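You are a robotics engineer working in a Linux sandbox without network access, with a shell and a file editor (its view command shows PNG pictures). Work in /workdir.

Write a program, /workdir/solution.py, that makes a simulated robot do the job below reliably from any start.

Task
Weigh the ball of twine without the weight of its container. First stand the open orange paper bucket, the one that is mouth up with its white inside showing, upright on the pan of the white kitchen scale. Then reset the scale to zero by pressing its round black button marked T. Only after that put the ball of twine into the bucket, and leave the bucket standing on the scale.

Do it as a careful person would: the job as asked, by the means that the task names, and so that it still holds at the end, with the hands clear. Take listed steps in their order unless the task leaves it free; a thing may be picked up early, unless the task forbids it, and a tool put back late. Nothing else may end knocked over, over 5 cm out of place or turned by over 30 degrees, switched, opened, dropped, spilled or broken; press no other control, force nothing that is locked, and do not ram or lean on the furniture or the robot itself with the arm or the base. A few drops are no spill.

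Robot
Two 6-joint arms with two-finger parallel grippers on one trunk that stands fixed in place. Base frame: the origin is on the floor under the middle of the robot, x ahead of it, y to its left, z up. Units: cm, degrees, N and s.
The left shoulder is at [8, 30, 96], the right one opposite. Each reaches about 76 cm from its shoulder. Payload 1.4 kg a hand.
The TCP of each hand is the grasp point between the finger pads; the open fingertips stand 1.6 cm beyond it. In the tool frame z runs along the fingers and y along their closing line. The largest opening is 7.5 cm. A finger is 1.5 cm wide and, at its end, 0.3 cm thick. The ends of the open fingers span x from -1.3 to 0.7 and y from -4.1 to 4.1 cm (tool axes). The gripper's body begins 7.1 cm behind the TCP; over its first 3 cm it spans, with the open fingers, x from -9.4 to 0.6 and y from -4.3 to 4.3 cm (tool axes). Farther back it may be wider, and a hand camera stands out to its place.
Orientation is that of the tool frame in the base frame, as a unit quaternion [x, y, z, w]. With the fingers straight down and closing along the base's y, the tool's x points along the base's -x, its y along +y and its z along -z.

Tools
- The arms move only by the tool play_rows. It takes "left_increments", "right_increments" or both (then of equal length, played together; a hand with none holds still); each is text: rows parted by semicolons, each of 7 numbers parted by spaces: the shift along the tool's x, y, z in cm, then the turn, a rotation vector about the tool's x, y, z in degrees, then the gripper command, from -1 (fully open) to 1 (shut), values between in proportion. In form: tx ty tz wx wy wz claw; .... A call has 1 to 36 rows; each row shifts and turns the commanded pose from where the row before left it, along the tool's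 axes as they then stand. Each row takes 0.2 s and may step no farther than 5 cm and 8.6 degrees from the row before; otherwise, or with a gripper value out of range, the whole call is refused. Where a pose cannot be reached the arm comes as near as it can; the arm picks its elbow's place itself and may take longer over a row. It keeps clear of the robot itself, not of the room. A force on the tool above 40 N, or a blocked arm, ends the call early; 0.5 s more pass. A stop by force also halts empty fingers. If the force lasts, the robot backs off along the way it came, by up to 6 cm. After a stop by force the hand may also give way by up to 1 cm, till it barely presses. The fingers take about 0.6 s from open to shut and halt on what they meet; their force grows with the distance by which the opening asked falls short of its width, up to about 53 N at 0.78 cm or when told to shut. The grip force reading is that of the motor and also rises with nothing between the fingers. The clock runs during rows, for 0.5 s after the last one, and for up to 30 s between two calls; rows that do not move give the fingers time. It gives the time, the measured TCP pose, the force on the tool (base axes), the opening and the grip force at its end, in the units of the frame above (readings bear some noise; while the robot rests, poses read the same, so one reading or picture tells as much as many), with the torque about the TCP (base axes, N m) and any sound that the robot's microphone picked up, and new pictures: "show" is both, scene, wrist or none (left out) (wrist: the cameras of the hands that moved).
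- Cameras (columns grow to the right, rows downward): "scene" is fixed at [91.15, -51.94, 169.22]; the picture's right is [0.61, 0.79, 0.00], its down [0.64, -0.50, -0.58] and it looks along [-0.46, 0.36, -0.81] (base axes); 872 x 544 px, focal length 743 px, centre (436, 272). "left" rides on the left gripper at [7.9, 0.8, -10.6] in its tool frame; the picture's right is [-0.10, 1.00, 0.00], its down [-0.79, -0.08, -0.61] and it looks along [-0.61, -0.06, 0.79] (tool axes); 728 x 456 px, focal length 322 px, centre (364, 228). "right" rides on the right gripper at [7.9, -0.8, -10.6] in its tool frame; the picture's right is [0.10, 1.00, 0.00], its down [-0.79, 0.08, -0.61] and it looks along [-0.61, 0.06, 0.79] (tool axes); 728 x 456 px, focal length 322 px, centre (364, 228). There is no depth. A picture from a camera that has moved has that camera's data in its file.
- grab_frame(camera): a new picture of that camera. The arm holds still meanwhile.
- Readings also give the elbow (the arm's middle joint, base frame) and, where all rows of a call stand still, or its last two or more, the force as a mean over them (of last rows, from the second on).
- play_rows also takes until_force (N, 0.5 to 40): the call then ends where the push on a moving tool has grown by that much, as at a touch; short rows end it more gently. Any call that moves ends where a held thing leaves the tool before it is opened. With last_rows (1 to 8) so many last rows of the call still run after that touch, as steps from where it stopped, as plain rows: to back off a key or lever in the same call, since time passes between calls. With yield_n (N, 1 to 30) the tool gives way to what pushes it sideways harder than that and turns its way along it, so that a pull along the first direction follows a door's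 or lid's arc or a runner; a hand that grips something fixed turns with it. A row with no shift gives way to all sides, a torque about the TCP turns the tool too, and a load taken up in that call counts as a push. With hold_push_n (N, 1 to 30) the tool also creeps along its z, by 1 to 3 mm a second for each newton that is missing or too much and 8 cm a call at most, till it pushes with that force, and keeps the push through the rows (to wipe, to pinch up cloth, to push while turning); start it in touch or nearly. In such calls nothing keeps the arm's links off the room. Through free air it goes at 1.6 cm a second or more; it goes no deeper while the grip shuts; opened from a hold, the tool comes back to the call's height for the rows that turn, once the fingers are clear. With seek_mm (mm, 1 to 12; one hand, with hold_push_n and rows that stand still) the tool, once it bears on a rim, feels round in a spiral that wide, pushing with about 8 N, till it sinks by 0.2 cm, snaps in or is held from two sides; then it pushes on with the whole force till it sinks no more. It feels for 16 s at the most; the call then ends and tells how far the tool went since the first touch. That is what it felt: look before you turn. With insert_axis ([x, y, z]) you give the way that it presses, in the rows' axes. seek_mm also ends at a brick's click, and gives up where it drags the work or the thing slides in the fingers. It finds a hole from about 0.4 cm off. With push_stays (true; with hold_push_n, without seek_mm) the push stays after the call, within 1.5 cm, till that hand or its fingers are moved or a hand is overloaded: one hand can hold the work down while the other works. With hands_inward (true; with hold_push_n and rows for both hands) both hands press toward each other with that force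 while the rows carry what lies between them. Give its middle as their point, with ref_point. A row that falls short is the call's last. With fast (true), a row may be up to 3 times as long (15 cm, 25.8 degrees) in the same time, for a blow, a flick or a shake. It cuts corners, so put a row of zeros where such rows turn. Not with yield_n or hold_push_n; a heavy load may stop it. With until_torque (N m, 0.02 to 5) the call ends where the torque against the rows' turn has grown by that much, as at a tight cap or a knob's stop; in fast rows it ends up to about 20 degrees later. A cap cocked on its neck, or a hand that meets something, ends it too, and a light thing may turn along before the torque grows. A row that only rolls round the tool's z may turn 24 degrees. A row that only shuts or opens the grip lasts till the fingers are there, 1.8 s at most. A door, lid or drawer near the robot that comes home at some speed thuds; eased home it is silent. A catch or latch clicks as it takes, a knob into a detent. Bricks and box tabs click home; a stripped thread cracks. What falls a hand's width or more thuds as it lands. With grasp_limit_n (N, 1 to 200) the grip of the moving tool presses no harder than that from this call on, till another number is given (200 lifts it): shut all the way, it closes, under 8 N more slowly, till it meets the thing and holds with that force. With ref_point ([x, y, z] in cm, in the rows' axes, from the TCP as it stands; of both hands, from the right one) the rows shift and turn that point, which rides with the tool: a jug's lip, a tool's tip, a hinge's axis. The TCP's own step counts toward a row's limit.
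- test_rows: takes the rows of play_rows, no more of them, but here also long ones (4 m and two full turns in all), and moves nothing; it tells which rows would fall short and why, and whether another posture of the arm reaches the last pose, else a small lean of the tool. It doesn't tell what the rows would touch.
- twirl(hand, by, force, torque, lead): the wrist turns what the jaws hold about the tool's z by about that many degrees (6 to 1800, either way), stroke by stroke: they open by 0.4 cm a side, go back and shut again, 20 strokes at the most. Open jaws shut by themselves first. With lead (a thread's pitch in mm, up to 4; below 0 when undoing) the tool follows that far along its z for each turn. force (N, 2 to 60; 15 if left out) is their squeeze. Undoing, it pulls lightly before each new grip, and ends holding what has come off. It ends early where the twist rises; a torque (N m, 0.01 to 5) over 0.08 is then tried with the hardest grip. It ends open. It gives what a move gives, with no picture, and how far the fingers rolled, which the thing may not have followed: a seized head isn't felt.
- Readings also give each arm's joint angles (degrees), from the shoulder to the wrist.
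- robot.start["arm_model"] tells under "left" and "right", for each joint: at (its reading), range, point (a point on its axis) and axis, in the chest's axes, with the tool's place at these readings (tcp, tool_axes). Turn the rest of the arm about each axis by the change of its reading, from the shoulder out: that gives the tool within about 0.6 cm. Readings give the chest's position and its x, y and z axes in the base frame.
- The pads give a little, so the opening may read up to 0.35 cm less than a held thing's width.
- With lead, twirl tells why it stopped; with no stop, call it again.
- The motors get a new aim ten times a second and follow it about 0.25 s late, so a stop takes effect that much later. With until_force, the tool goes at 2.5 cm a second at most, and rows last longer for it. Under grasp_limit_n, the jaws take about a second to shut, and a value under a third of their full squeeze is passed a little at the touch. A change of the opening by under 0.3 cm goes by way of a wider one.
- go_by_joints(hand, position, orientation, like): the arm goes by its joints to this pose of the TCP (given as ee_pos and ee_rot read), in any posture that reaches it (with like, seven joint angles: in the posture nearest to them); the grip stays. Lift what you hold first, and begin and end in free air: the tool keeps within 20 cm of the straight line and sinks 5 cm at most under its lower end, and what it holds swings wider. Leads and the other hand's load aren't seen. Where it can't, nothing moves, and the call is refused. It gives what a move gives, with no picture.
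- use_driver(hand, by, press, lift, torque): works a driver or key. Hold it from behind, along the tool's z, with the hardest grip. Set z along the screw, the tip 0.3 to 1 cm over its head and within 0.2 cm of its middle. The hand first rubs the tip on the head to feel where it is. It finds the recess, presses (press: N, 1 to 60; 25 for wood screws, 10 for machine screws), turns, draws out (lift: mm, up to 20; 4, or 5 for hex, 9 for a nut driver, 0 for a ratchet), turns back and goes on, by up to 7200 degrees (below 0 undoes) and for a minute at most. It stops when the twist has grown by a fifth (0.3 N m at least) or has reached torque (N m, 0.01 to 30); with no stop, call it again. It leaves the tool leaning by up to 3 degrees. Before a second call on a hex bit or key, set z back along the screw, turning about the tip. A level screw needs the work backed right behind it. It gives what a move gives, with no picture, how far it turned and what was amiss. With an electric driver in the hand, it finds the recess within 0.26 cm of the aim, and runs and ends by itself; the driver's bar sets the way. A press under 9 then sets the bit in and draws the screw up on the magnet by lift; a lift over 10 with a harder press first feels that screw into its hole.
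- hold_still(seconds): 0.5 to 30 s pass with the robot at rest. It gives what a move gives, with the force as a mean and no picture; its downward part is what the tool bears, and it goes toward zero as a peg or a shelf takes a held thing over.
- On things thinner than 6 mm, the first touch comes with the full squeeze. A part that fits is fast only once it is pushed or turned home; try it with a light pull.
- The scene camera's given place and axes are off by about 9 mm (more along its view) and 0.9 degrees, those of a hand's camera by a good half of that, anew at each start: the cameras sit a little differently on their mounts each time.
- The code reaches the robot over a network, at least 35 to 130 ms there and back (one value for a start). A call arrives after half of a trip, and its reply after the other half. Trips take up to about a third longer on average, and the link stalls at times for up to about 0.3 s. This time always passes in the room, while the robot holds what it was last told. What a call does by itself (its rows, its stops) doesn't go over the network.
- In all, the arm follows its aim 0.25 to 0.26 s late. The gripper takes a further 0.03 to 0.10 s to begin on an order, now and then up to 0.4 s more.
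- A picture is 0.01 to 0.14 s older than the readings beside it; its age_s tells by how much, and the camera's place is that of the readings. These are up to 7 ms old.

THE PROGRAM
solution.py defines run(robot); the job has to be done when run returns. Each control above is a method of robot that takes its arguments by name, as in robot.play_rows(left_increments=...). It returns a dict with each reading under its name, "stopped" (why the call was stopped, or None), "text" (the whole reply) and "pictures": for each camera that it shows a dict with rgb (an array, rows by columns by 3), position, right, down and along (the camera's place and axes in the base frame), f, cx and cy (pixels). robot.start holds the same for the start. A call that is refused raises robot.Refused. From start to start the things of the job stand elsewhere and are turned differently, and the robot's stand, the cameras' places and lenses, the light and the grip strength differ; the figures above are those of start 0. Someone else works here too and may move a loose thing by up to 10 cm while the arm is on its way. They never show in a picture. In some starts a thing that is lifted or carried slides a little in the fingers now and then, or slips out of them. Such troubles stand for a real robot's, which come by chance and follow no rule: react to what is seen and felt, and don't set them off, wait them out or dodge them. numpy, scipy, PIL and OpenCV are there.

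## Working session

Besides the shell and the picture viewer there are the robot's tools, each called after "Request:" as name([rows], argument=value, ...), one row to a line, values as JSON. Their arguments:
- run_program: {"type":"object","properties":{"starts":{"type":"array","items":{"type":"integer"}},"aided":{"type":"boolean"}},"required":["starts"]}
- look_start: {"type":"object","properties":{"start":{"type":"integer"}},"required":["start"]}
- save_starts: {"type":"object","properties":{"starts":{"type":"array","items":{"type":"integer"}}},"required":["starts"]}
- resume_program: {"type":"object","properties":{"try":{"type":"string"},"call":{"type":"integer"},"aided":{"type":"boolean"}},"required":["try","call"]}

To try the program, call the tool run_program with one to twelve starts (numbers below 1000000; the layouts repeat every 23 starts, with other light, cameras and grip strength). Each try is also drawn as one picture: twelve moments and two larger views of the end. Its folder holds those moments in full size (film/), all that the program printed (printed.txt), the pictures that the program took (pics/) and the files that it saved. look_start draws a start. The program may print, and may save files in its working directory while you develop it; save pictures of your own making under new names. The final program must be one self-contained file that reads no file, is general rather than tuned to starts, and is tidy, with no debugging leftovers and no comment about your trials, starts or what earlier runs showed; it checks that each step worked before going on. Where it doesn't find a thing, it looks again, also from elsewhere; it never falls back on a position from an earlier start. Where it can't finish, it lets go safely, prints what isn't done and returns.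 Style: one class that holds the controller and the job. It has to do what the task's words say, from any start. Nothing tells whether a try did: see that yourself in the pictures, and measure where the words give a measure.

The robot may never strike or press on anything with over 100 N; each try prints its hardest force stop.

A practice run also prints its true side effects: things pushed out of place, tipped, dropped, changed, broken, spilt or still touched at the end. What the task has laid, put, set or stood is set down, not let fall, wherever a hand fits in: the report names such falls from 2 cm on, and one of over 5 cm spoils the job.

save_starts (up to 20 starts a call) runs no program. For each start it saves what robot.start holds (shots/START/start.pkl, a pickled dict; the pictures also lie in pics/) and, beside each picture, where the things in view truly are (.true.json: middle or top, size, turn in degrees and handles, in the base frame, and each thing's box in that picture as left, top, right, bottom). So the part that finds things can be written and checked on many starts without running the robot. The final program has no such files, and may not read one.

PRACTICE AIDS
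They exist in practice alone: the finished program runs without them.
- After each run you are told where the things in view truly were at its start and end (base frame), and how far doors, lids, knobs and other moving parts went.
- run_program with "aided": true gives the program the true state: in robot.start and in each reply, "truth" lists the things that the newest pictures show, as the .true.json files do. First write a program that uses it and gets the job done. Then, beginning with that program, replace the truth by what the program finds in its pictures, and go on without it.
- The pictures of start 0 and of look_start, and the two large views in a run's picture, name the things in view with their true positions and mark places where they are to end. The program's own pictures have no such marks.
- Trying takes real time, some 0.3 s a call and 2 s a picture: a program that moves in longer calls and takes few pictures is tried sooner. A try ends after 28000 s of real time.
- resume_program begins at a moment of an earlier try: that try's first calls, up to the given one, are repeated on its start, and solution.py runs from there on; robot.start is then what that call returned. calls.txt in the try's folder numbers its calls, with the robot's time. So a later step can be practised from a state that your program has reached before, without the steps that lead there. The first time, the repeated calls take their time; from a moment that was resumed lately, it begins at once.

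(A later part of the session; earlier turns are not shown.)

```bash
    # ---- seeing

    def look(self, camera):
        picture = self.robot.grab_frame(camera=camera)["pictures"][camera]
        if camera == "scene":
            return prepare(picture)
        mount, gap = self.mounts[camera], self.gap(camera)
        rotation = camera_axes(picture).T @ mount["axes"]
        position = picture["position"] - rotation @ mount["place"]
        view = prepare(picture, position)
        if gap > 7.2 and mount["quality"] < 0.88:
            error, quality = mount_error(view, position, rotation, gap)
            if quality > mount["quality"]:
                mount.update(error=error, quality=quality)
        view["eye"] = view["eye"] + rotation @ mount["error"]
        other = HANDS[camera == "left"]
        return hide_gripper(hide_gripper(view, position, rotation, gap), *self.pose(other), self.gap(other))

    def settle_on(self, view, name, poses, least, lean):
        """Fits a thing from each of the poses, and keeps the best fit if that is good enough."""
        doubt = [3, 3, 1.2, lean, lean, 10 if name == "scale" else 0, view["askew"], view["askew"], 0]
        fits = [fit(view, KINDS[name]["shape"], *pose, doubt) for pose in poses]
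        best = max(fits, key=lambda found: found["quality"], default=None)
        if best is None or best["quality"] < least:
            return None
        self.things[name] = best
        return best

    def unblocked(self, view, name):
        return hide_bucket(view, self.things["bucket"]) if name == "scale" and "bucket" in self.things else view

    def leaning(self, name):
        return 5.0 if name == "bucket" and self.bucket_handled else 0.5

    def track(self, view, name, radius=4.0, least=0.55, lean=None):
        """Measures a thing near where it was last seen."""
        if name not in self.things:
            return None
        view, last = self.unblocked(view, name), self.things[name]
        rotations = [turn("z", yaw) @ last["rotation"] for yaw in ((-6, 0, 6) if name == "scale" else (0,))]
        poses = search(view, KINDS[name]["shape"], patch(last["place"], radius, 0.4), rotations, 0.5, 2)
        poses.append((last["place"], last["rotation"]))
        return self.settle_on(view, name, poses, least, lean or self.leaning(name))

    def scan(self, view, name, yaws=None):
        """Looks for a thing wherever the view shows the table."""
        view, kind = self.unblocked(view, name), KINDS[name]
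        places = patch(np.array([55.0, 0.0, TABLE + 0.5]), 62, kind["step"])
        places = places[np.abs(places[:, 0] - 55) < 33]
        places = places[np.abs(pixels(view, places + UP * kind["height"]) / view["centre"] - 1).max(1) < 1.05]
        poses = search(view, kind["shape"], places, [turn("z", yaw) for yaw in yaws or kind["yaws"]],
                       0.75 * kind["step"], 5)
        return self.settle_on(view, name, poses, 0.55, self.leaning(name))

    def hunt(self, hand, name):
        """Looks for a lost thing with the scene camera, then with each hand from several places."""
        yaws = range(-176, 180, 8) if name == "scale" else None
        for side in HANDS:
            self.park(side)
        if self.scan(self.look("scene"), name, yaws):
            return
        for side in (hand, HANDS[hand == "left"]):
            base = self.arms[side]["base"]
            for reach, inward in ((45, 0), (50, 35), (65, 10)):
                self.watch(side, flat(base) + UP * TABLE + reach * level(-inward * np.sign(base[1])), 42)
                found = self.scan(self.look(side), name, yaws)
                if found:
                    break
            self.park(side)
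            if found:
                return
        raise RuntimeError(f"the {name} is nowhere to be seen")

    def locate(self, hand, name, distance):
        """Brings a hand's camera to a thing and measures it. Gives the thing and the view."""
        for attempt in range(5):
            if name not in self.things:
                self.hunt(hand, name)
            aimed = self.things[name]["place"]
            self.watch(hand, aimed + UP * KINDS[name]["height"], distance + 3 * (attempt // 2))
            view = self.look(hand)
            found = self.track(view, name, least=0.62) or self.scan(view, name)
            if found is None:
                del self.things[name]
            elif apart(found["place"], aimed) < 5:
                return found, straighten(view, found["slant"])
        raise RuntimeError(f"the {name} can't be measured")

    def hover(self, hand, name, point, rotation):
        """Steers the fingertips to just over a point of a thing. Gives the way from them to that point."""
        miss = None
        for height, within in ((5.0, 1.0), (2.0, 0.2), (2.0, 0.15), (2.0, 0.15)):
            target = spot(self.things[name], point)
            self.reach(hand, target + UP * height - rotation @ FINGERTIP, rotation, within, step=2.0)
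            found = self.track(self.look(hand), name, least=0.45)
            if found is None or apart(spot(found, point), target) > 3:
                return None
            position, actual = self.pose(hand)
            miss = spot(found, point) - position - actual @ FINGERTIP
            if height < 3 and np.linalg.norm(miss[:2]) < 0.3:
                break
        return miss if np.linalg.norm(miss[:2]) < 0.7 else None

    # ---- the bucket

    def pinch_pose(self, bucket, heading, tilt):
        """The right hand's pose with its fingers astride the bucket's wall, on its right side."""
        height = BUCKET_HEIGHT - np.interp(tilt, (25, 50), (2.0, 1.4))
        rim = level(heading - 90) * wall_radius(height) + UP * height
        return spot(bucket, rim), bucket["rotation"] @ aim(heading, tilt, lean=TAPER)

    def plan_pinch(self, bucket, seat):
        """The tilt, and the headings at both ends of the carry, that the arm reaches most easily."""
        def easiest(thing, tilt):
            options = []
            for swing in range(-60, 21, 10):
                heading = self.heading("right", thing["place"]) + swing
                position, rotation = self.pinch_pose(thing, heading, tilt)
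                cost = self.strain("right", rotation, position, position + UP * 5)
                options.append((cost + 0.1 * abs(swing), heading))
            return min(options)

        plans = [(tilt, easiest(bucket, tilt), easiest(seat, tilt)) for tilt in range(20, 66, 5)]
        tilt, take, put = min(plans, key=lambda plan: plan[0] + plan[1][0] + plan[2][0])
        return tilt, take[1], put[1]

    def holds_bucket(self):
        return 0.12 < self.gap("right") < 1.5

    def take_bucket(self, seat):
        """Pinches the bucket's rim and lifts it. Gives the hand's pose for the seat, or None."""
        for _ in range(4):
            bucket = self.things["bucket"]
            tilt, heading, last_heading = self.plan_pinch(bucket, seat)
            position, rotation = self.pinch_pose(bucket, heading, tilt)
            self.reach("right", position + UP * 6.5 - 5 * level(heading), rotation, 1.5, claw=AJAR)
            found = self.track(self.look("right"), "bucket", least=0.5)
            if found is None:
                return None
            aimed, (position, rotation) = position, self.pinch_pose(found, heading, tilt)
            if np.linalg.norm(position - aimed) < 1.2:
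                break
        else:
            return None
        self.bucket_handled = True
        if self.move("right", (position - UP * 0.4, rotation), step=1.5):
            miss = position - self.pose("right")[0]
            if 0.35 < np.linalg.norm(miss) < 1.8:
                self.nudge("right", miss)
            self.grip("right", SHUT, grasp_limit_n=25)
            self.way_back = "right", [(position + UP * 4.5, rotation), (position, rotation)], AJAR
            if self.holds_bucket():
                self.reach("right", position + UP * (TABLE + 4.5 - found["place"][2]), rotation, 0.8, step=1.0)
            if self.holds_bucket():
                return self.pinch_pose(seat, last_heading, tilt)
        self.let_go("right", AJAR)
        return None

    def let_go(self, hand, claw):
        self.way_back = None
        self.grip(hand, claw)
        self.nudge(hand, UP * 6.5, step=1.5)

    def place_bucket(self):
        seat = dict(place=spot(self.things["scale"], BUCKET_SEAT), rotation=UPRIGHT)
        bucket = self.locate("right", "bucket", 32)[0]
        self.locate("left", "scale", 40)
        self.things["bucket"] = bucket
        pose = self.take_bucket(seat)
        if pose is None:
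            return
        position, rotation = pose
        self.reach("right", position + UP * 2.7, rotation, 0.8, step=1.5)
        self.things["bucket"], drop = dict(seat, place=seat["place"] + UP * 2.7), 2.7
        for _ in range(5):
            if not self.holds_bucket():
                break
            view = self.look("left")
            scale = self.track(view, "scale") or self.scan(view, "scale")
            bucket = scale and self.track(straighten(view, scale["slant"]), "bucket", least=0.5)
            if not bucket:
                break
            miss = spot(scale, BUCKET_SEAT) - bucket["place"]
            drop = -miss[2]
            if np.linalg.norm(miss[:2]) < 0.7:
                break
            shift = flat(miss) + UP * max(0.0, 2 - drop)
            drop += shift[2]
            self.nudge("right", shift, step=1.5)
            self.things["bucket"] = dict(bucket, place=bucket["place"] + shift)
        if self.holds_bucket():
            lag = self.pose("right")[0][2] - self.command["right"][0][2]
            self.nudge("right", UP * (lag - drop - 0.8), step=0.7)
        self.things["bucket"] = seat
        self.let_go("right", AJAR)

    def stands_on_pan(self, view, scale):
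        """Whether the bucket stands upright, wholly on the pan and clear of the button."""
        before = self.things.get("bucket")
        self.things["bucket"] = dict(place=spot(scale, BUCKET_SEAT), rotation=UPRIGHT)
        bucket = self.track(view, "bucket", radius=6.0)
        if bucket is None:
            self.things.update(bucket=before) if before else self.things.pop("bucket")
            return False
        x, y, z = (bucket["place"] - scale["place"]) @ scale["rotation"]
        return -1.0 < x < 4.5 and abs(y) < 2.2 and abs(z - PAN_HEIGHT) < 1.2 and slope(bucket["rotation"]) < 6

    # ---- the button

    def press_tare(self):
        """Presses T with the shut fingers, leaning away from the bucket and with the hand edgewise to it."""
        button, options = spot(self.things["scale"], BUTTON), []
        for swing in range(-60, 61, 10):
            for tilt in range(22, 63, 5):
                rotation = aim(bearing(self.things["bucket"]["place"] - button) + swing, tilt, roll=90)
                position = button - rotation @ FINGERTIP
                start = position + UP * 6 - 11 * rotation[:, 2]
                cost = self.strain("right", rotation, position, position + UP * 5, start)
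                options.append((cost + tilt + 0.5 * abs(swing), start, rotation))
        start, rotation = min(options, key=lambda option: option[0])[1:]
        self.reach("right", start, rotation, claw=SHUT, grasp_limit_n=25)
        miss = self.hover("right", "scale", BUTTON, rotation)
        if miss is not None:
            above = self.command["right"]
            self.nudge("right", miss - UP * min(1.8 + 0.6 * self.presses, 3.5), step=0.7)
            self.presses += 1
            self.move("right", above, step=1.5)
        self.move("right", (start, rotation))

    # ---- the ball

    def ball_pose(self, middle, held, least):
        """The left hand's steepest pose that brings the held ball's middle to a place, and its tilt."""
        options = []
        for tilt in range(least, 70, 2):
            rotation = aim(self.heading("left", middle), tilt)
            position = middle - rotation @ held
            options.append((tilt + self.strain("left", rotation, position), position, rotation, tilt))
        return min(options, key=lambda option: option[0])[1:]

    def holds_ball(self):
        return self.gap("left") < 1.9

    def take_ball(self, tilt):
        """Spreads the fingers in the ball's hole and lifts it. Gives its middle in the tool frame, or None."""
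        ball = self.things["ball"]
        rotation = aim(self.heading("left", ball["place"]), tilt)
        self.grip("left", SHUT, grasp_limit_n=25)
        miss = self.hover("left", "ball", HOLE, rotation)
        if miss is None:
            return None
        self.ball_handled = True
        self.nudge("left", miss - UP * 2.4, step=0.7)
        self.nudge("left", UP * 0.6)
        position = self.pose("left")[0]
        self.grip("left", SPREAD, grasp_limit_n=200)
        self.way_back = "left", [(position + UP * 4, rotation), (position, rotation)], SHUT
        if self.holds_ball():
            self.reach("left", position + UP * 3.5, rotation, 0.8, step=1.0)
            ball, (lifted, actual) = self.things["ball"], self.pose("left")
            self.things["ball"] = dict(ball, place=ball["place"] + lifted - position)
            found = self.track(self.look("left"), "ball", radius=1.5, least=0.4, lean=4.0) or self.things["ball"]
            if self.holds_ball() and found["place"][2] > ball["place"][2] + 1.5:
                return (spot(found, BALL_MIDDLE) - lifted) @ actual
            self.things["ball"] = ball
        self.let_go("left", SHUT)
        return None

    def bucket_now(self):
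        """Where the right hand's camera sees the bucket, or None."""
        view = self.look("right")
        bucket = self.track(view, "bucket", least=0.45, lean=0.5) or self.scan(view, "bucket")
        return bucket and bucket["place"]

    def put_ball(self):
        watched = self.bucket_now()
        scale, view = self.locate("left", "scale", 40)
        if watched is None or not self.stands_on_pan(view, scale):
            return
        bucket = self.things["bucket"]["place"]
        rest = bucket + UP * BUCKET_FLOOR + BALL_MIDDLE
        ball = self.locate("left", "ball", 27)[0]
        tilt = max(self.ball_pose(spot(ball, HOLE) + UP * 5, FINGERTIP, 22)[2],
                   min(30, self.ball_pose(rest + BALL_MIDDLE, FINGERTIP, 22)[2]))
        held = self.take_ball(tilt)
        if held is None:
            return
        position, rotation = self.command["left"]
        middle, over = position + rotation @ held, bucket + UP * (BUCKET_HEIGHT + BALL_RADIUS + 2.8)
        beside = bucket + unit(flat(middle - bucket)) * min(15.5, apart(middle, bucket))
        way = [self.ball_pose(flat(beside) + UP * height, held, tilt)[:2] for height in (middle[2], over[2])]
        if self.carry_ball(way, 2.0):
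            now = self.bucket_now()
            if now is None or apart(now, watched) > 12:
                return self.take_back()
            moved = flat(now - watched) if apart(now, watched) > 0.8 else 0 * UP
            steep = self.ball_pose(rest + moved, held, tilt)[2]
            aside = moved + level(self.heading("left", bucket)) * min(0.13 * (steep - 22), 2.2)
            way = [self.ball_pose(place + aside, held, tilt)[:2] for place in (over, rest + UP * 6, rest + UP * 2)]
            if self.carry_ball(way[:1], 2.0) and self.carry_ball(way[1:], 1.5):
                position, rotation = self.ball_pose(rest + aside, held, tilt)[:2]
                lag = flat(self.pose("left")[0] - self.command["left"][0])
                self.move("left", (position - lag - UP * 0.8, rotation), step=0.7)
                self.ball_released = self.holds_ball()
        inward = self.way_back[1]
        self.way_back = None
        self.grip("left", SHUT)
        self.move("left", *[pose for pose in inward[:3] if pose[0][2] > self.command["left"][0][2]] or
                  [self.command["left"]], step=2.0)

    def carry_ball(self, way, step):
        """Carries the ball through the poses. Tells whether it is still held at the end."""
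        self.way_back[1][:0] = way[::-1]
        if not self.move("left", *way, step=step) and self.holds_ball():
            self.move("left", way[-1], step=1.0)
        return self.holds_ball()

    def take_back(self):
        """Sets what a hand holds down where it was picked up."""
        if self.way_back:
            hand, way, claw = self.way_back
            self.move(hand, *way, step=1.5)
            self.let_go(hand, claw)

    # ---- the job

    def advance(self):
        """Checks how things stand and does the next step. Tells whether the job is done."""
        self.park("left")
        scale, view = self.locate("right", "scale", 36)
        self.bucket_placed = self.stands_on_pan(view, scale)
        loaded = shows_load(view, scale)
        self.tared = self.tared or (self.bucket_placed and self.presses > 0 and loaded is False)
        if not self.bucket_placed:
            self.place_bucket()
        elif not self.tared:
            self.press_tare()
        elif self.ball_handled and loaded:
            return True
        else:
            self.put_ball()
        return False

    def run(self):
        done = False
        try:
            for hand in HANDS:
                self.rise(hand)
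            scene = prepare(self.robot.start["pictures"]["scene"])
            for name in KINDS:
                self.scan(scene, name)
            done = any(self.advance() for _ in range(14))
        except (RuntimeError, self.robot.Refused) as trouble:
            print("Stopped:", trouble)
            self.take_back()
        for hand in HANDS:
            self.park(hand)
        steps = {"standing the bucket on the scale": self.bucket_placed, "zeroing the scale": self.tared,
                 "putting the ball into the bucket": done}
        print("The ball is in the bucket on the zeroed scale." if done else
              "Not done: " + ", ".join(step for step, finished in steps.items() if not finished) + ".")


def run(robot):
    Weigher(robot).run()
EOF
cat > tail.py <<'EOF'


# ---- dev only
import time as _time
np.set_printoptions(precision=2, suppress=True, linewidth=200)
_N = dict(bucket='blank bucket', scale='kitchen scale', ball='ball of twine')
class Dev(Weigher):
    truth = {}; n = 0; im = None; log = None
    def note(s, res):
        for t in res.get('truth', []) or []: s.truth[t['name']] = t
    def move(s, hand, *poses, **kw):
        ok = super().move(hand, *poses, **kw); r = s.reading; s.note(r)
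        p, R = s.pose(hand); g, G = poses[-1]
        import sys; f = sys._getframe(1); nm = []
        while f and len(nm) < 3 and f.f_code.co_name not in ('advance', 'run'): nm.append(f.f_code.co_name); f = f.f_back
        print(f"{r['t']:6.1f} {hand[0]} {'<'.join(nm)} {g.round(1)} tilt {np.degrees(np.arccos(-G[2,2])):.0f} err {(p-g).round(1)} r{Rotation.from_matrix(R@G.T).magnitude()*57.3:.1f} F{np.round(r[hand+'_force'])} gap {s.gap(hand)}", '' if ok else ('STOP', r['stopped'], [k for k in r if 'reach' in k]), *[(k, r[k]) for k in r if 'sound' in k or 'heard' in k or 'micro' in k])
        return ok
    def flush(s):
        if s.im is not None: cv2.imwrite(f'v{s.n:02d}.jpg', s.im, [cv2.IMWRITE_JPEG_QUALITY, 88])
    def look(s, camera):
        s.flush(); g = s.robot.grab_frame; keep = {}
        class R_:
            def __getattr__(_, k): return getattr(rb, k)
            def grab_frame(_, **kw): keep['r'] = g(**kw); return keep['r']
        rb = s.robot; s.robot = R_()
        try: v = super().look(camera)
        finally: s.robot = rb
        s.note(keep['r']); s.n += 1; s.im = keep['r']['pictures'][camera]['rgb'][..., ::-1].copy()
        cs, _ = cv2.findContours(1 - v['free'], cv2.RETR_LIST, cv2.CHAIN_APPROX_SIMPLE); cv2.drawContours(s.im, cs, -1, (255, 120, 0), 1)
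        print(f'   look v{s.n:02d} {camera}', *([s.mounts[camera]['error'], round(s.mounts[camera]['quality'], 2)] if camera in HANDS and s.gap(camera) > 7.2 else []))
        return v
    def settle_on(s, view, name, poses, least, lean):
        old = s.things.get(name); f = super().settle_on(view, name, poses, -1, lean)
        if f is None: print('      ', name, 'no candidate'); return None
        t = s.truth.get(_N[name]); e = ''
        if t: e = f"true-err {(spot(f, UP*t['size'][2]/2)-t['centre']).round(1)} tilt {t['tilt']}"
        ok = f['quality'] >= least
        print(f"       {name} {f['place'].round(1)} q{f['quality']:.2f} {f['shares']} lean {slope(f['rotation']):.1f} slant {Rotation.from_matrix(f['slant']).as_rotvec(degrees=True)[:2].round(1)} {e}", '' if ok else 'REJECTED')
        if s.im is not None:
            v = straighten(view, f['slant'])
            for _, p, a, seen in trace(v, KINDS[name]['shape'], f['place'][None], f['rotation']):
                for u in pixels(v, p[0])[seen[0]]: cv2.circle(s.im, (int(u[0]*16), int(u[1]*16)), 20, (0, 255, 0) if ok else (255, 0, 255), -1, cv2.LINE_AA, 4)
        if not ok:
            s.things.pop(name)
            if old: s.things[name] = old
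            return None
        return f
    def advance(s):
        print('== advance', dict(placed=s.bucket_placed, presses=s.presses, tared=s.tared), 'cpu', round(_time.process_time()))
        return super().advance()
_sl = shows_load
def shows_load(view, scale):
    r = _sl(view, scale); print('       shows_load', r); return r
def run(robot):
    d = Dev(robot); d.note(robot.start)
    try: d.run()
    finally: d.flush()
EOF
cat > mk.sh <<'EOF'
#!/bin/bash
cd /workdir/dev
if [ "$1" = final ]; then cp final.py ../solution.py; else cat final.py tail.py > ../solution.py; fi
python3 -c "import sys; sys.dont_write_bytecode=True; sys.path.insert(0,'/workdir'); import solution" && wc -l ../solution.py
EOF
chmod +x mk.sh && ./mk.sh && python3 - <<'EOF'
import sys,pickle; sys.dont_write_bytecode=True; sys.path.insert(0,'/workdir')
from solution import *
import time
d=pickle.load(open('/workdir/shots/1/start.pkl','rb'))
class R: start=d
w=Dev(R)
print(w.arms['right'])
for r in (45,55,65,70):
    print(r,[round(slack(w.arms['right'],np.array([6+r,-30,84.]),aim(0,t)),1) for t in range(0,70,10)])
sc=prepare(d['pictures']['scene'])
for n in KINDS:
    t=time.time(); w.scan(sc,n); print(time.time()-t)
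t=time.time(); print(w.plan_pinch(w.things['bucket'],dict(place=spot(w.things['scale'],BUCKET_SEAT),rotation=UPRIGHT)),time.time()-t)
EOF
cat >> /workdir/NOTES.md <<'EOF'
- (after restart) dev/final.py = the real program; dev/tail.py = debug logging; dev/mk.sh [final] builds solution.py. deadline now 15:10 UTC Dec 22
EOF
```

```text
904 ../solution.py
{'base': array([  6.  , -29.98,  91.92]), 'shoulder': array([ 2.  , 96.01]), 'lengths': array([26.4 , 25.23,  7.4 ]), 'wrist': array([ -4.4 ,   0.  , -16.62]), 'zero': np.float64(-13.787619129213809), 'limits': array([ 88.,  88., 118.])}
45 [np.float64(10.9), np.float64(26.9), np.float64(43.5), np.float64(60.5), np.float64(73.1), np.float64(57.0), np.float64(42.8)]
55 [np.float64(-28.1), np.float64(-11.9), np.float64(5.0), np.float64(22.0), np.float64(38.7), np.float64(54.4), np.float64(61.2)]
65 [np.float64(-67.3), np.float64(-51.0), np.float64(-34.1), np.float64(-17.1), np.float64(-0.5), np.float64(14.9), np.float64(28.3)]
70 [np.float64(-87.1), np.float64(-70.6), np.float64(-53.7), np.float64(-36.7), np.float64(-20.2), np.float64(-4.9), np.float64(8.4)]
       bucket [ 54.9 -22.9  75.9] q0.77 [0.82 0.95 0.65 0.95 0.83] lean 0.2 slant [0. 0.]  
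0.6182382106781006
       scale [48.3  5.  75.3] q0.89 [0.97 0.94 1.  ] lean 0.3 slant [0. 0.]  
2.8183321952819824
       ball [42.6 26.4 74.1] q0.69 [0.62 1.  ] lean 0.2 slant [-0. -0.]  
0.6827592849731445
(20, 8.229187283789686, -1.2351463705858166) 0.1547565460205078
```

Request:
run_program(starts=[1], aided=true)

```text
start 1: the program ran to its end; ended at 106 s after 71 calls; force stops 0; side effects: ball was dropped, not set down; ball of twine was let fall 11 cm into its place; picture: runs/007_start1/film.png
truly, at the start (base frame, cm): blank bucket middle [56.3, -23.5, 82.2], turned 4.0 degrees; kitchen scale middle [50.1, 5.0, 75.9], turned -90.0 degrees; kitchen scale tare button middle [41.5, -0.5, 76.9], slid to -0.0 (shut 0.0, open 0.2); ball of twine middle [44.9, 26.3, 78.6], turned -101.0 degrees; masking tape middle [65.6, 22.0, 76.2], turned -90.0 degrees; twine length middle [77.9, -36.8, 75.1]; twine length middle [78.0, -38.6, 75.4]; twine length middle [76.5, -44.3, 75.3]; twine length middle [77.1, -44.4, 75.6]; twine length middle [77.2, -43.8, 75.1]; twine length middle [79.7, -40.5, 75.4]; twine length middle [80.4, -38.5, 75.2]; twine length middle [78.9, -47.1, 75.2]
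truly, at the end (base frame, cm): blank bucket middle [52.4, 5.1, 84.0], turned -10.0 degrees; kitchen scale middle [50.1, 5.0, 75.9], turned -90.0 degrees; ball of twine middle [54.1, 4.2, 81.3], turned 173.0 degrees; masking tape middle [65.6, 22.0, 76.2], turned -90.0 degrees
truly, parts that move: kitchen scale tare button slides from 0 (shut) to 2 (open) mm: -0 at the start, -0 to 2 on the way, -0 at the end
_ball<put_ball [44.7 26.2 85.9] tilt 22 err [-0.6  0.2 -0.9] r1.7 F[-0. -0. -3.] gap 0.07 
  87.5 l nudge<reach<take_ball [45.2 26.  86.9] tilt 22 err [-0.5  0.2 -0.7] r1.5 F[-3. -0. -4.] gap 0.05 
   look v16 left
       ball [44.7 26.2 78.6] q0.86 [1.   0.71] lean 1.2 slant [-0.6  0.1] true-err [ 0.  -0.1  0. ] tilt 4 
  90.7 l carry_ball<put_ball [ 47.2  19.9 101.6] tilt 22 err [-0.2  0.1 -0.1] r0.3 F[-6.  2. -4.] gap 0.09 
   look v17 right [-0.29  0.3   0.45] 0.92
       bucket [52.3  4.2 76.7] q0.81 [0.92 0.85 0.91 1.   0.94] lean 0.9 slant [-2.9  1. ] true-err [ 0.1 -1.  -0.1] tilt 0 
  93.3 l carry_ball<put_ball [ 51.4   5.4 101.6] tilt 30 err [-0.4  0.9 -0.1] r1.5 F[-10.   5.  -5.] gap 0.09 ('STOP', None, ['left hand out of reach, approached as far as the arm can'])
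  94.0 l carry_ball<put_ball [ 51.4   5.4 101.6] tilt 30 err [-0.4  0.9 -0.1] r1.6 F[-5.  3. -4.] gap 0.09 ('STOP', None, ['left hand out of reach, approached as far as the arm can'])
  95.4 l carry_ball<put_ball [51.8  5.1 87.3] tilt 22 err [-0.5  0.7  9.6] r3.8 F[1. 0. 2.] gap 0.13 ('STOP', None, ['left hand out of reach, approached as far as the arm can'])
  96.2 l carry_ball<put_ball [51.8  5.1 87.3] tilt 22 err [-0.5  0.7  9.6] r3.8 F[ 0. -1.  0.] gap 0.14 ('STOP', None, ['left hand out of reach, approached as far as the arm can'])
  96.9 l put_ball [51.8  5.1 84.5] tilt 22 err [-0.5  0.7 12.4] r3.8 F[ 0. -0.  0.] gap 0.14 ('STOP', None, ['left hand out of reach, approached as far as the arm can'])
  98.2 l nudge<grip<put_ball [51.4  5.8 96.9] tilt 26 err [-0.   0.  -0.1] r0.2 F[-2.  2. -0.] gap 0.0  ('heard', 'thud')
  99.0 l put_ball [ 51.4   5.4 101.6] tilt 30 err [ 0.1  0.4 -4.7] r4.2 F[-9.  6. -4.] gap 0.0 ('STOP', None, ['left hand out of reach, approached as far as the arm can'])
== advance {'placed': True, 'presses': 1, 'tared': True} cpu 10
 102.0 l reach<park [32.4 35.6 98. ] tilt 10 err [ 0.6  0.  -0. ] r0.8 F[4. 0. 2.] gap 7.53 
 102.8 r reach<watch<locate [41.5 -2.4 98.6] tilt 15 err [ 0.2 -0.1  0.1] r0.8 F[-1. -0. -0.] gap 7.48 
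   look v18 right [-0.29  0.3   0.45] 0.92
       scale [50.4  3.9 74.7] q0.78 [0.76 1.   0.92] lean 0.5 slant [-1.7  1.2] true-err [ 0.3 -1.  -0.3] tilt 0 
       bucket [52.5  3.7 76.6] q0.80 [0.76 0.95 0.82 1.   0.97] lean 1.1 slant [-0. -0.] true-err [ 0.1 -1.3 -0.2] tilt 0 
       shows_load True
 106.3 r reach<park [ 32.4 -35.6  98. ] tilt 10 err [ 0.4  0.1 -0.1] r0.5 F[6. 0. 3.] gap 7.48 
The ball is in the bucket on the zeroed scale.
```

```bash
cd /workdir && cut -c1-190 runs/007_start1/printed.txt | head -135
```

```text
   1.3 l rise [39.8 30.2 97. ] tilt 0 err [ 0.1  0.1 -0.4] r0.8 F[ 4. -0. -0.] gap 7.51 
   2.5 r rise [ 39.4 -30.   97. ] tilt 1 err [-0.1  0.1 -0.7] r1.2 F[ 2.  0. -1.] gap 7.49 
       bucket [ 54.9 -22.9  75.9] q0.77 [0.82 0.95 0.65 0.95 0.83] lean 0.2 slant [0. 0.] true-err [-1.4  0.6  0.9] tilt 0 
       scale [48.3  5.  75.3] q0.89 [0.97 0.94 1.  ] lean 0.3 slant [0. 0.] true-err [-1.8  0.   0.3] tilt 0 
       ball [42.6 26.4 74.1] q0.69 [0.62 1.  ] lean 0.2 slant [-0. -0.] true-err [-2.3  0.1 -0.9] tilt 0 
== advance {'placed': False, 'presses': 0, 'tared': False} cpu 5
   7.6 l reach<park [32.4 35.6 98. ] tilt 10 err [ 0.1  0.1 -0. ] r0.6 F[5. 1. 3.] gap 7.51 
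  10.2 r reach<watch<locate [40.  -2.4 98.9] tilt 15 err [-0.2  0.   0.3] r0.8 F[-5. -5. -2.] gap 7.49 
   look v01 right [-0.29  0.3   0.45] 0.92
       scale [50.5  4.  74.7] q0.79 [0.78 0.94 1.  ] lean 0.2 slant [-2.3  1.2] true-err [ 0.4 -1.  -0.3] tilt 0 
       bucket [46.1  7.3 76.7] q0.16 [0.   0.51 0.02 0.   0.14] lean 0.0 slant [0. 0.] true-err [-10.2  30.8   1.7] tilt 0 REJECTED
       shows_load False
  13.4 r reach<watch<locate [ 46.3 -24.4 102.2] tilt 15 err [-0.1  0.1 -0.2] r0.3 F[-4. -0. -4.] gap 7.49 
   look v02 right [-0.29  0.3   0.45] 0.92
       bucket [ 56.3 -23.9  75. ] q0.75 [0.76 0.99 0.67 1.   0.63] lean 0.2 slant [-1.9  3.3] true-err [ 0.  -0.4 -0. ] tilt 0 
  16.2 l reach<watch<locate [ 39.1  11.5 101.5] tilt 15 err [-0.1 -0.1  0.2] r0.3 F[-5.  3. -4.] gap 7.51 
   look v03 left [-0.17  0.21  0.48] 0.85
       scale [50.  5. 75.] q0.86 [0.91 0.94 1.  ] lean 0.2 slant [-1.8  0.1] true-err [-0.1  0.  -0. ] tilt 0 
  18.2 r reach<take_bucket<place_bucket [ 52.4 -32.6  93.9] tilt 21 err [-0.1  0.   0.5] r0.4 F[-5.  0.  0.] gap 4.88 
   look v04 right
       bucket [ 56.5 -23.4  74.6] q0.74 [0.76 1.   0.77 1.   0.05] lean 0.2 slant [-1.   3.1] true-err [ 0.3  0.1 -0.4] tilt 0 
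  20.4 r take_bucket<place_bucket [ 57.6 -31.5  86.6] tilt 21 err [-0.3 -0.3  0.3] r0.5 F[-10.   1.  -1.] gap 4.88 
  21.2 r nudge<take_bucket<place_bucket [ 57.9 -31.3  86.7] tilt 21 err [-0.  -0.3  0.4] r0.5 F[-9.  0. -1.] gap 4.88 
  24.8 r nudge<grip<take_bucket [ 57.9 -31.3  86.7] tilt 21 err [ 0.1 -0.2  0.4] r0.4 F[-4. -0. -0.] gap 0.29 
  26.5 r reach<take_bucket<place_bucket [ 57.6 -31.5  91.9] tilt 21 err [-0.2  0.1 -0.9] r1.3 F[11. -2. -1.] gap 0.29 
  27.3 r nudge<reach<take_bucket [ 57.7 -31.6  92.8] tilt 21 err [0.1 0.1 0.2] r0.2 F[-1. -1.  1.] gap 0.29 
  28.2 r nudge<reach<take_bucket [ 57.4 -31.6  91.7] tilt 21 err [-0.6  0.  -1.1] r2.1 F[ 2. -0. -2.] gap 0.29 
  29.1 r nudge<reach<take_bucket [ 58.1 -31.6  93. ] tilt 21 err [-0.2  0.  -0. ] r0.9 F[-2. -0.  1.] gap 0.29 
  33.5 r reach<place_bucket [51.4 -4.2 91.6] tilt 21 err [-0.1 -0.1  0.4] r0.3 F[-6. -4. -3.] gap 0.29 
   look v05 left [-0.16  0.21  0.51] 0.93
       scale [50.  5. 75.] q0.79 [0.78 0.94 1.  ] lean 0.2 slant [-1.7  0.1] true-err [-0.1 -0.  -0. ] tilt 0 
       bucket [50.6  4.7 80.3] q0.83 [1.   0.89 0.9  1.   0.95] lean 3.7 slant [ 0. -0.] true-err [-0.4  0.1  0.2] tilt 3 
  34.9 r nudge<place_bucket [52.1 -4.  91.6] tilt 21 err [-0.2 -0.   0.4] r0.2 F[-5. -4. -2.] gap 0.29 
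   look v06 left [-0.16  0.21  0.51] 0.93
       scale [50.1  5.  75. ] q0.82 [0.84 0.94 1.  ] lean 0.2 slant [-1.8  0.1] true-err [-0. -0. -0.] tilt 0 
       bucket [51.3  5.1 80.3] q0.81 [0.85 1.   0.9  1.   0.96] lean 3.7 slant [-0. -0.] true-err [-0.3  0.2  0.1] tilt 3 
  37.1 r nudge<place_bucket [52.1 -4.  87.6] tilt 21 err [0.3 0.1 1.2] r1.1 F[-1. -0.  2.] gap 0.29 
  38.2 r nudge<grip<let_go [52.1 -4.  87.6] tilt 21 err [0.1 0.  0.8] r0.7 F[-6. -3.  1.] gap 4.86 
  39.8 r nudge<let_go<place_bucket [52.1 -4.  94.1] tilt 21 err [0.1 0.  0.4] r0.8 F[-1. -1.  0.] gap 4.86 
== advance {'placed': False, 'presses': 0, 'tared': False} cpu 8
  42.2 l reach<park [32.4 35.6 98. ] tilt 10 err [ 0. -0. -0.] r0.3 F[4. 0. 2.] gap 7.51 
  43.2 r rise<watch<locate [50.3 -5.  97. ] tilt 21 err [ 0.1  0.1 -0.8] r0.6 F[ 1.  0. -2.] gap 4.86 
  45.4 r reach<watch<locate [41.6 -2.3 98.6] tilt 15 err [ 0.4  0.  -0.4] r1.0 F[10.  8.  4.] gap 7.45 
   look v07 right [-0.29  0.3   0.45] 0.92
       scale [50.5  4.1 74.8] q0.75 [0.77 0.88 0.92] lean 0.3 slant [-2.   1.2] true-err [ 0.4 -0.9 -0.2] tilt 0 
       bucket [52.5  3.8 76.7] q0.79 [0.76 0.94 0.81 1.   0.96] lean 0.9 slant [-0. -0.] true-err [ 0.1 -1.2 -0.1] tilt 0 
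       shows_load True
  49.5 r reach<press_tare [37.5 -3.2 94.6] tilt 22 err [ 0.1 -0.  -0.3] r0.8 F[0. 0. 0.] gap 0.0 
  51.3 r reach<hover<press_tare [41.2 -1.4 83.4] tilt 22 err [0.  0.  0.4] r0.3 F[-2. -0.  2.] gap 0.0 
   look v08 right
       scale [50.9  3.7 74.1] q0.73 [0.73 0.79 1.  ] lean 0.3 slant [-1.6 -0.1] true-err [ 0.8 -1.3 -0.9] tilt 0 
  52.5 r reach<hover<press_tare [41.5 -1.7 79.7] tilt 22 err [0.1 0.1 0.6] r0.6 F[-1.  2.  2.] gap 0.0 
  53.2 r nudge<reach<hover [41.4 -1.9 79.1] tilt 22 err [0.3 0.2 0.5] r0.5 F[2. 2. 1.] gap 0.0 
   look v09 right
       scale [51.   3.8 73.9] q0.78 [0.99 0.79 0.94] lean 0.3 slant [-2.   0.5] true-err [ 0.9 -1.2 -1.1] tilt 0 
  55.2 r nudge<press_tare [41.4 -1.8 75.2] tilt 22 err [0.9 0.8 2.3] r2.4 F[-5. -4. 10.] gap 0.0  ('heard', 'click')
  56.4 r press_tare [41.4 -1.9 79.1] tilt 22 err [-0.3 -0.1 -0.8] r1.6 F[-0.  0. -5.] gap 0.0 
  58.2 r press_tare [37.5 -3.2 94.6] tilt 22 err [ 0.1 -0.1 -0.6] r1.0 F[ 1. -1. -4.] gap 0.0 
== advance {'placed': True, 'presses': 1, 'tared': False} cpu 8
  59.0 r rise<watch<locate [37.5 -3.2 97. ] tilt 22 err [ 0.1 -0.2 -0.5] r0.9 F[ 2.  1. -2.] gap 0.0 
  62.6 r reach<watch<locate [42.4 -3.2 97.5] tilt 15 err [ 0.1 -0.1  0.3] r1.0 F[1. 1. 2.] gap 7.48 
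   look v10 right [-0.29  0.3   0.45] 0.92
       scale [50.4  4.  74.6] q0.83 [0.84 1.   1.  ] lean 0.4 slant [-1.7  1.1] true-err [ 0.3 -1.  -0.4] tilt 0 
       bucket [52.4  3.8 76.6] q0.81 [0.92 0.85 0.94 1.   0.94] lean 1.1 slant [-0. -0.] true-err [ 0.1 -1.2 -0.2] tilt 0 
       shows_load False
   look v11 right [-0.29  0.3   0.45] 0.92
       bucket [52.4  3.7 76.6] q0.82 [0.92 0.85 0.94 1.   0.95] lean 1.2 slant [-1.6  1.1] true-err [ 0.1 -1.2 -0.2] tilt 0 
  65.5 l reach<watch<locate [ 39.   11.5 101.4] tilt 15 err [0.1 0.2 0. ] r0.3 F[-7.  4. -4.] gap 7.51 
   look v12 left [-0.16  0.21  0.51] 0.93
       scale [50.   4.8 75. ] q0.79 [0.78 0.94 1.  ] lean 0.4 slant [-1.5 -0.1] true-err [-0.1 -0.2 -0. ] tilt 0 
       bucket [51.9  5.1 76.9] q0.84 [0.87 0.99 0.9  1.   0.96] lean 0.9 slant [-0.  0.] true-err [-0.4 -0.   0.1] tilt 0 
  67.7 l reach<watch<locate [ 37.4  27.4 100. ] tilt 0 err [ 0.1 -0.   0.4] r1.2 F[ 1. -0.  2.] gap 7.51 
   look v13 left [-0.16  0.21  0.51] 0.93
       ball [44.3 26.5 74.8] q0.93 [1. 1.] lean 0.1 slant [-1.3 -1.5] true-err [-0.6  0.2 -0.2] tilt 0 
  72.2 l nudge<grip<take_ball [ 37.4  27.4 100. ] tilt 0 err [ 0.  -0.   0.3] r0.8 F[ 0. -0.  1.] gap 0.0 
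  74.1 l reach<hover<take_ball [43.7 26.5 88.4] tilt 22 err [0.1 0.1 0. ] r0.4 F[3. 1. 1.] gap 0.0 
   look v14 left
       ball [44.5 26.3 75.1] q0.93 [1. 1.] lean 0.1 slant [-1.2 -2.5] true-err [-0.4 -0.   0.1] tilt 0 
  75.4 l reach<hover<take_ball [43.9 26.4 85.8] tilt 22 err [0.2 0.1 0.5] r0.5 F[1. 1. 2.] gap 0.0 
  76.3 l nudge<reach<hover [43.8 26.3 85.3] tilt 22 err [0.1 0.1 0.5] r0.5 F[-1.  1.  2.] gap 0.0 
   look v15 left
       ball [44.6 26.2 75. ] q0.92 [1. 1.] lean 0.1 slant [-1.2 -2.5] true-err [-0.3 -0.1  0. ] tilt 0 
  78.4 l nudge<take_ball<put_ball [43.9 26.2 80.7] tilt 22 err [0.8 0.  1.7] r2.1 F[-1.  1.  9.] gap 0.0 
  79.2 l nudge<take_ball<put_ball [43.9 26.2 81.3] tilt 22 err [0.8 0.  1.1] r2.1 F[0. 1. 4.] gap 0.0 
  85.2 l nudge<grip<take_ball [43.9 26.2 81.3] tilt 22 err [0.8 0.1 1.2] r2.2 F[0. 1. 2.] gap 0.06 
  86.7 l reach<take_ball<put_ball [44.7 26.2 85.9] tilt 22 err [-0.6  0.2 -0.9] r1.7 F[-0. -0. -3.] gap 0.07 
  87.5 l nudge<reach<take_ball [45.2 26.  86.9] tilt 22 err [-0.5  0.2 -0.7] r1.5 F[-3. -0. -4.] gap 0.05 
   look v16 left
       ball [44.7 26.2 78.6] q0.86 [1.   0.71] lean 1.2 slant [-0.6  0.1] true-err [ 0.  -0.1  0. ] tilt 4 
  90.7 l carry_ball<put_ball [ 47.2  19.9 101.6] tilt 22 err [-0.2  0.1 -0.1] r0.3 F[-6.  2. -4.] gap 0.09 
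   look v17 right [-0.29  0.3   0.45] 0.92
       bucket [52.3  4.2 76.7] q0.81 [0.92 0.85 0.91 1.   0.94] lean 0.9 slant [-2.9  1. ] true-err [ 0.1 -1.  -0.1] tilt 0 
  93.3 l carry_ball<put_ball [ 51.4   5.4 101.6] tilt 30 err [-0.4  0.9 -0.1] r1.5 F[-10.   5.  -5.] gap 0.09 ('STOP', None, ['left hand out of reach, approached as far as the arm can'])
  94.0 l carry_ball<put_ball [ 51.4   5.4 101.6] tilt 30 err [-0.4  0.9 -0.1] r1.6 F[-5.  3. -4.] gap 0.09 ('STOP', None, ['left hand out of reach, approached as far as the arm can'])
  95.4 l carry_ball<put_ball [51.8  5.1 87.3] tilt 22 err [-0.5  0.7  9.6] r3.8 F[1. 0. 2.] gap 0.13 ('STOP', None, ['left hand out of reach, approached as far as the arm can'])
  96.2 l carry_ball<put_ball [51.8  5.1 87.3] tilt 22 err [-0.5  0.7  9.6] r3.8 F[ 0. -1.  0.] gap 0.14 ('STOP', None, ['left hand out of reach, approached as far as the arm can'])
  96.9 l put_ball [51.8  5.1 84.5] tilt 22 err [-0.5  0.7 12.4] r3.8 F[ 0. -0.  0.] gap 0.14 ('STOP', None, ['left hand out of reach, approached as far as the arm can'])
  98.2 l nudge<grip<put_ball [51.4  5.8 96.9] tilt 26 err [-0.   0.  -0.1] r0.2 F[-2.  2. -0.] gap 0.0  ('heard', 'thud')
  99.0 l put_ball [ 51.4   5.4 101.6] tilt 30 err [ 0.1  0.4 -4.7] r4.2 F[-9.  6. -4.] gap 0.0 ('STOP', None, ['left hand out of reach, approached as far as the arm can'])
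== advance {'placed': True, 'presses': 1, 'tared': True} cpu 10
 102.0 l reach<park [32.4 35.6 98. ] tilt 10 err [ 0.6  0.  -0. ] r0.8 F[4. 0. 2.] gap 7.53 
 102.8 r reach<watch<locate [41.5 -2.4 98.6] tilt 15 err [ 0.2 -0.1  0.1] r0.8 F[-1. -0. -0.] gap 7.48 
   look v18 right [-0.29  0.3   0.45] 0.92
       scale [50.4  3.9 74.7] q0.78 [0.76 1.   0.92] lean 0.5 slant [-1.7  1.2] true-err [ 0.3 -1.  -0.3] tilt 0 
       bucket [52.5  3.7 76.6] q0.80 [0.76 0.95 0.82 1.   0.97] lean 1.1 slant [-0. -0.] true-err [ 0.1 -1.3 -0.2] tilt 0 
       shows_load True
 106.3 r reach<park [ 32.4 -35.6  98. ] tilt 10 err [ 0.4  0.1 -0.1] r0.5 F[6. 0. 3.] gap 7.48 
The ball is in the bucket on the zeroed scale.
```

View /workdir/runs/007_start1/film.png

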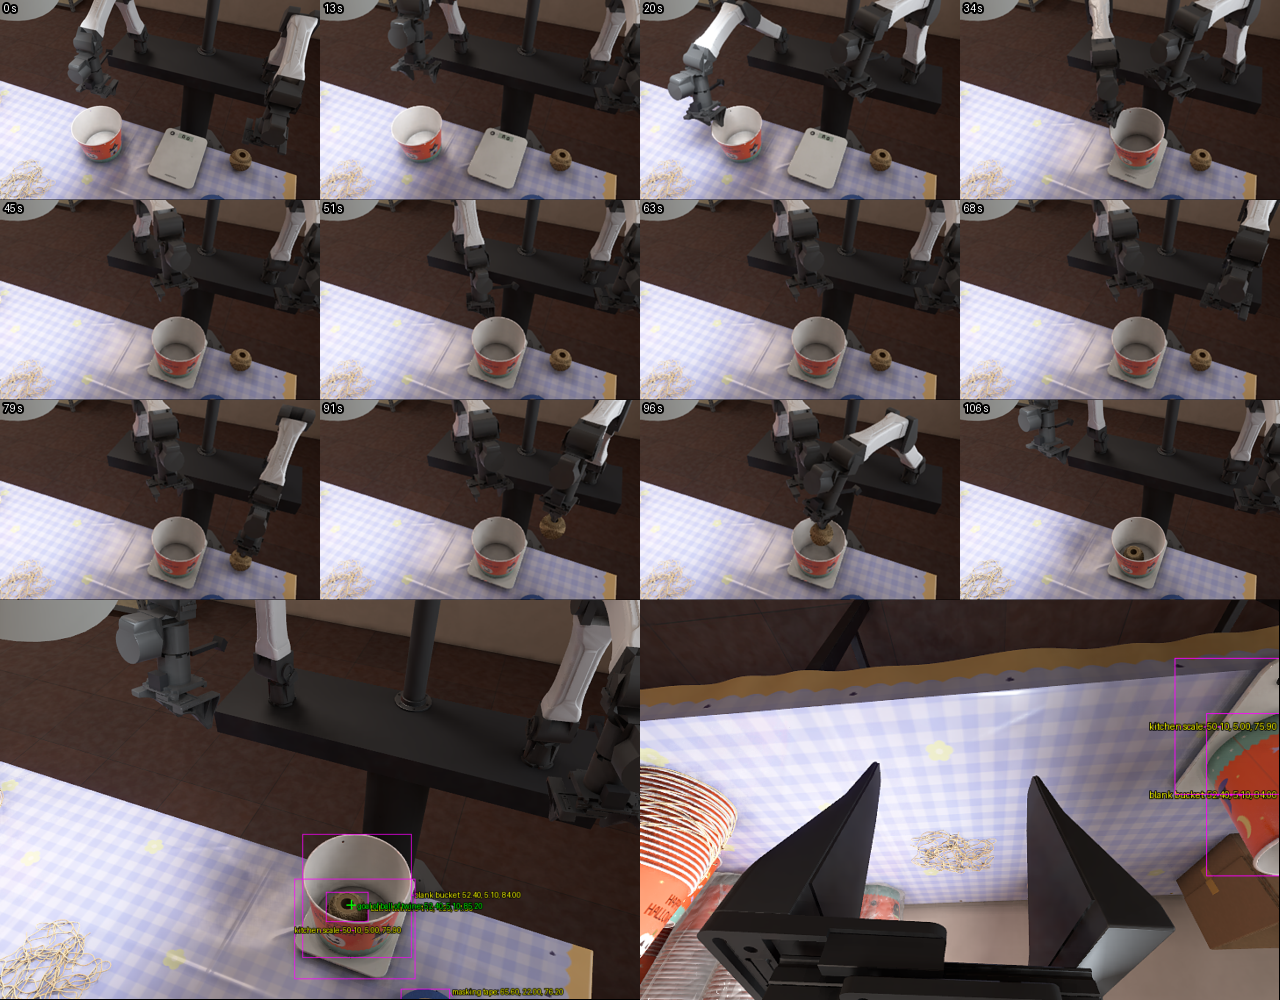

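```bash
cd /workdir && tail -22 runs/007_start1/calls.txt && cat > solution.py <<'EOF'
def run(robot):
    r=robot.test_rows(left_increments="0 0 3 0 0 0 0.3; 0 0 3 0 0 0 0.3; 0 0 3 0 0 0 0.3;0 0 3 0 0 0 0.3")
    print(r['text'][:900])
    print(robot.start['text'][:400])
    print([k for k in robot.start])
EOF
```

```text
50 75.4 s play_rows
51 76.3 s play_rows
52 76.3 s grab_frame
53 78.4 s play_rows
54 79.2 s play_rows
55 85.2 s play_rows
56 86.7 s play_rows
57 87.5 s play_rows
58 87.6 s grab_frame
59 90.7 s play_rows
60 90.7 s grab_frame
61 93.3 s play_rows
62 94.0 s play_rows
63 95.4 s play_rows
64 96.2 s play_rows
65 96.9 s play_rows
66 98.2 s play_rows
67 99.0 s play_rows
68 102.0 s play_rows
69 102.8 s play_rows
70 102.8 s grab_frame
71 106.3 s play_rows
```

Request:
resume_program(try="007_start1", call=64)

```text
start 1: the program ran to its end; ended at 96 s after 1 calls; force stops 0; side effects: ball is still touched; picture: runs/008_start1/film.png
truly, at the start (base frame, cm): blank bucket middle [56.3, -23.5, 82.2], turned 4.0 degrees; kitchen scale middle [50.1, 5.0, 75.9], turned -90.0 degrees; kitchen scale tare button middle [41.5, -0.5, 76.9], slid to -0.0 (shut 0.0, open 0.2); ball of twine middle [44.9, 26.3, 78.6], turned -101.0 degrees; masking tape middle [65.6, 22.0, 76.2], turned -90.0 degrees; twine length middle [77.9, -36.8, 75.1]; twine length middle [78.0, -38.6, 75.4]; twine length middle [76.5, -44.3, 75.3]; twine length middle [77.1, -44.4, 75.6]; twine length middle [77.2, -43.8, 75.1]; twine length middle [79.7, -40.5, 75.4]; twine length middle [80.4, -38.5, 75.2]; twine length middle [78.9, -47.1, 75.2]
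truly, at the end (base frame, cm): blank bucket middle [52.2, 5.0, 84.0], turned -8.0 degrees; kitchen scale middle [50.0, 4.9, 75.9], turned -90.0 degrees; kitchen scale tare button middle [41.4, -0.6, 76.9], slid to -0.0 (shut 0.0, open 0.2); ball of twine middle [51.7, 5.9, 92.6], turned -123.0 degrees; masking tape middle [65.6, 22.0, 76.2], turned -90.0 degrees
truly, parts that move: kitchen scale tare button slides from 0 (shut) to 2 (open) mm: -0 at the start, -0 to -0 on the way, -0 at the end
left hand would fall short: row 1, 2, 3, 4 (row 1: the arm would meet the other arm; short by 2.9 cm and 0.0 degrees; another posture of the arm reaches the last pose)
t: 95.6
left_ee_pos: [51.31, 5.86, 96.69]
left_ee_rot: [0.234, 0.947, -0.054, 0.213]
left_force: [-2.0, 1.2, -0.9]
left_wrist_torque: [0.0, 0.1, 0.01]
left_finger_gap: 0.15
left_grasp_force: 0.1
left_joint angles: [28.0, 43.9, 0.0, 47.8, 62.8, 89.9, 0.2]
left_elbow: [23.8, 20.65, 115.21]
left hand out of reach, approached as far as the arm can: row 1 (row 1: the arm would meet the other arm; short
['stopped', 'text', 't', 'left_ee_pos', 'left_ee_rot', 'left_force', 'left_wrist_torque', 'left_finger_gap', 'left_grasp_force', 'left_joint angles', 'left_elbow', 'left hand out of reach, approached as far as the arm can', 'right_ee_pos', 'right_ee_rot', 'right_force', 'right_wrist_torque', 'right_finger_gap', 'right_grasp_force', 'right_joint angles', 'right_elbow', "left joints allow a turn about the tool's z of", 'chest position', 'chest axes', 'pictures', 'arm_model']
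```

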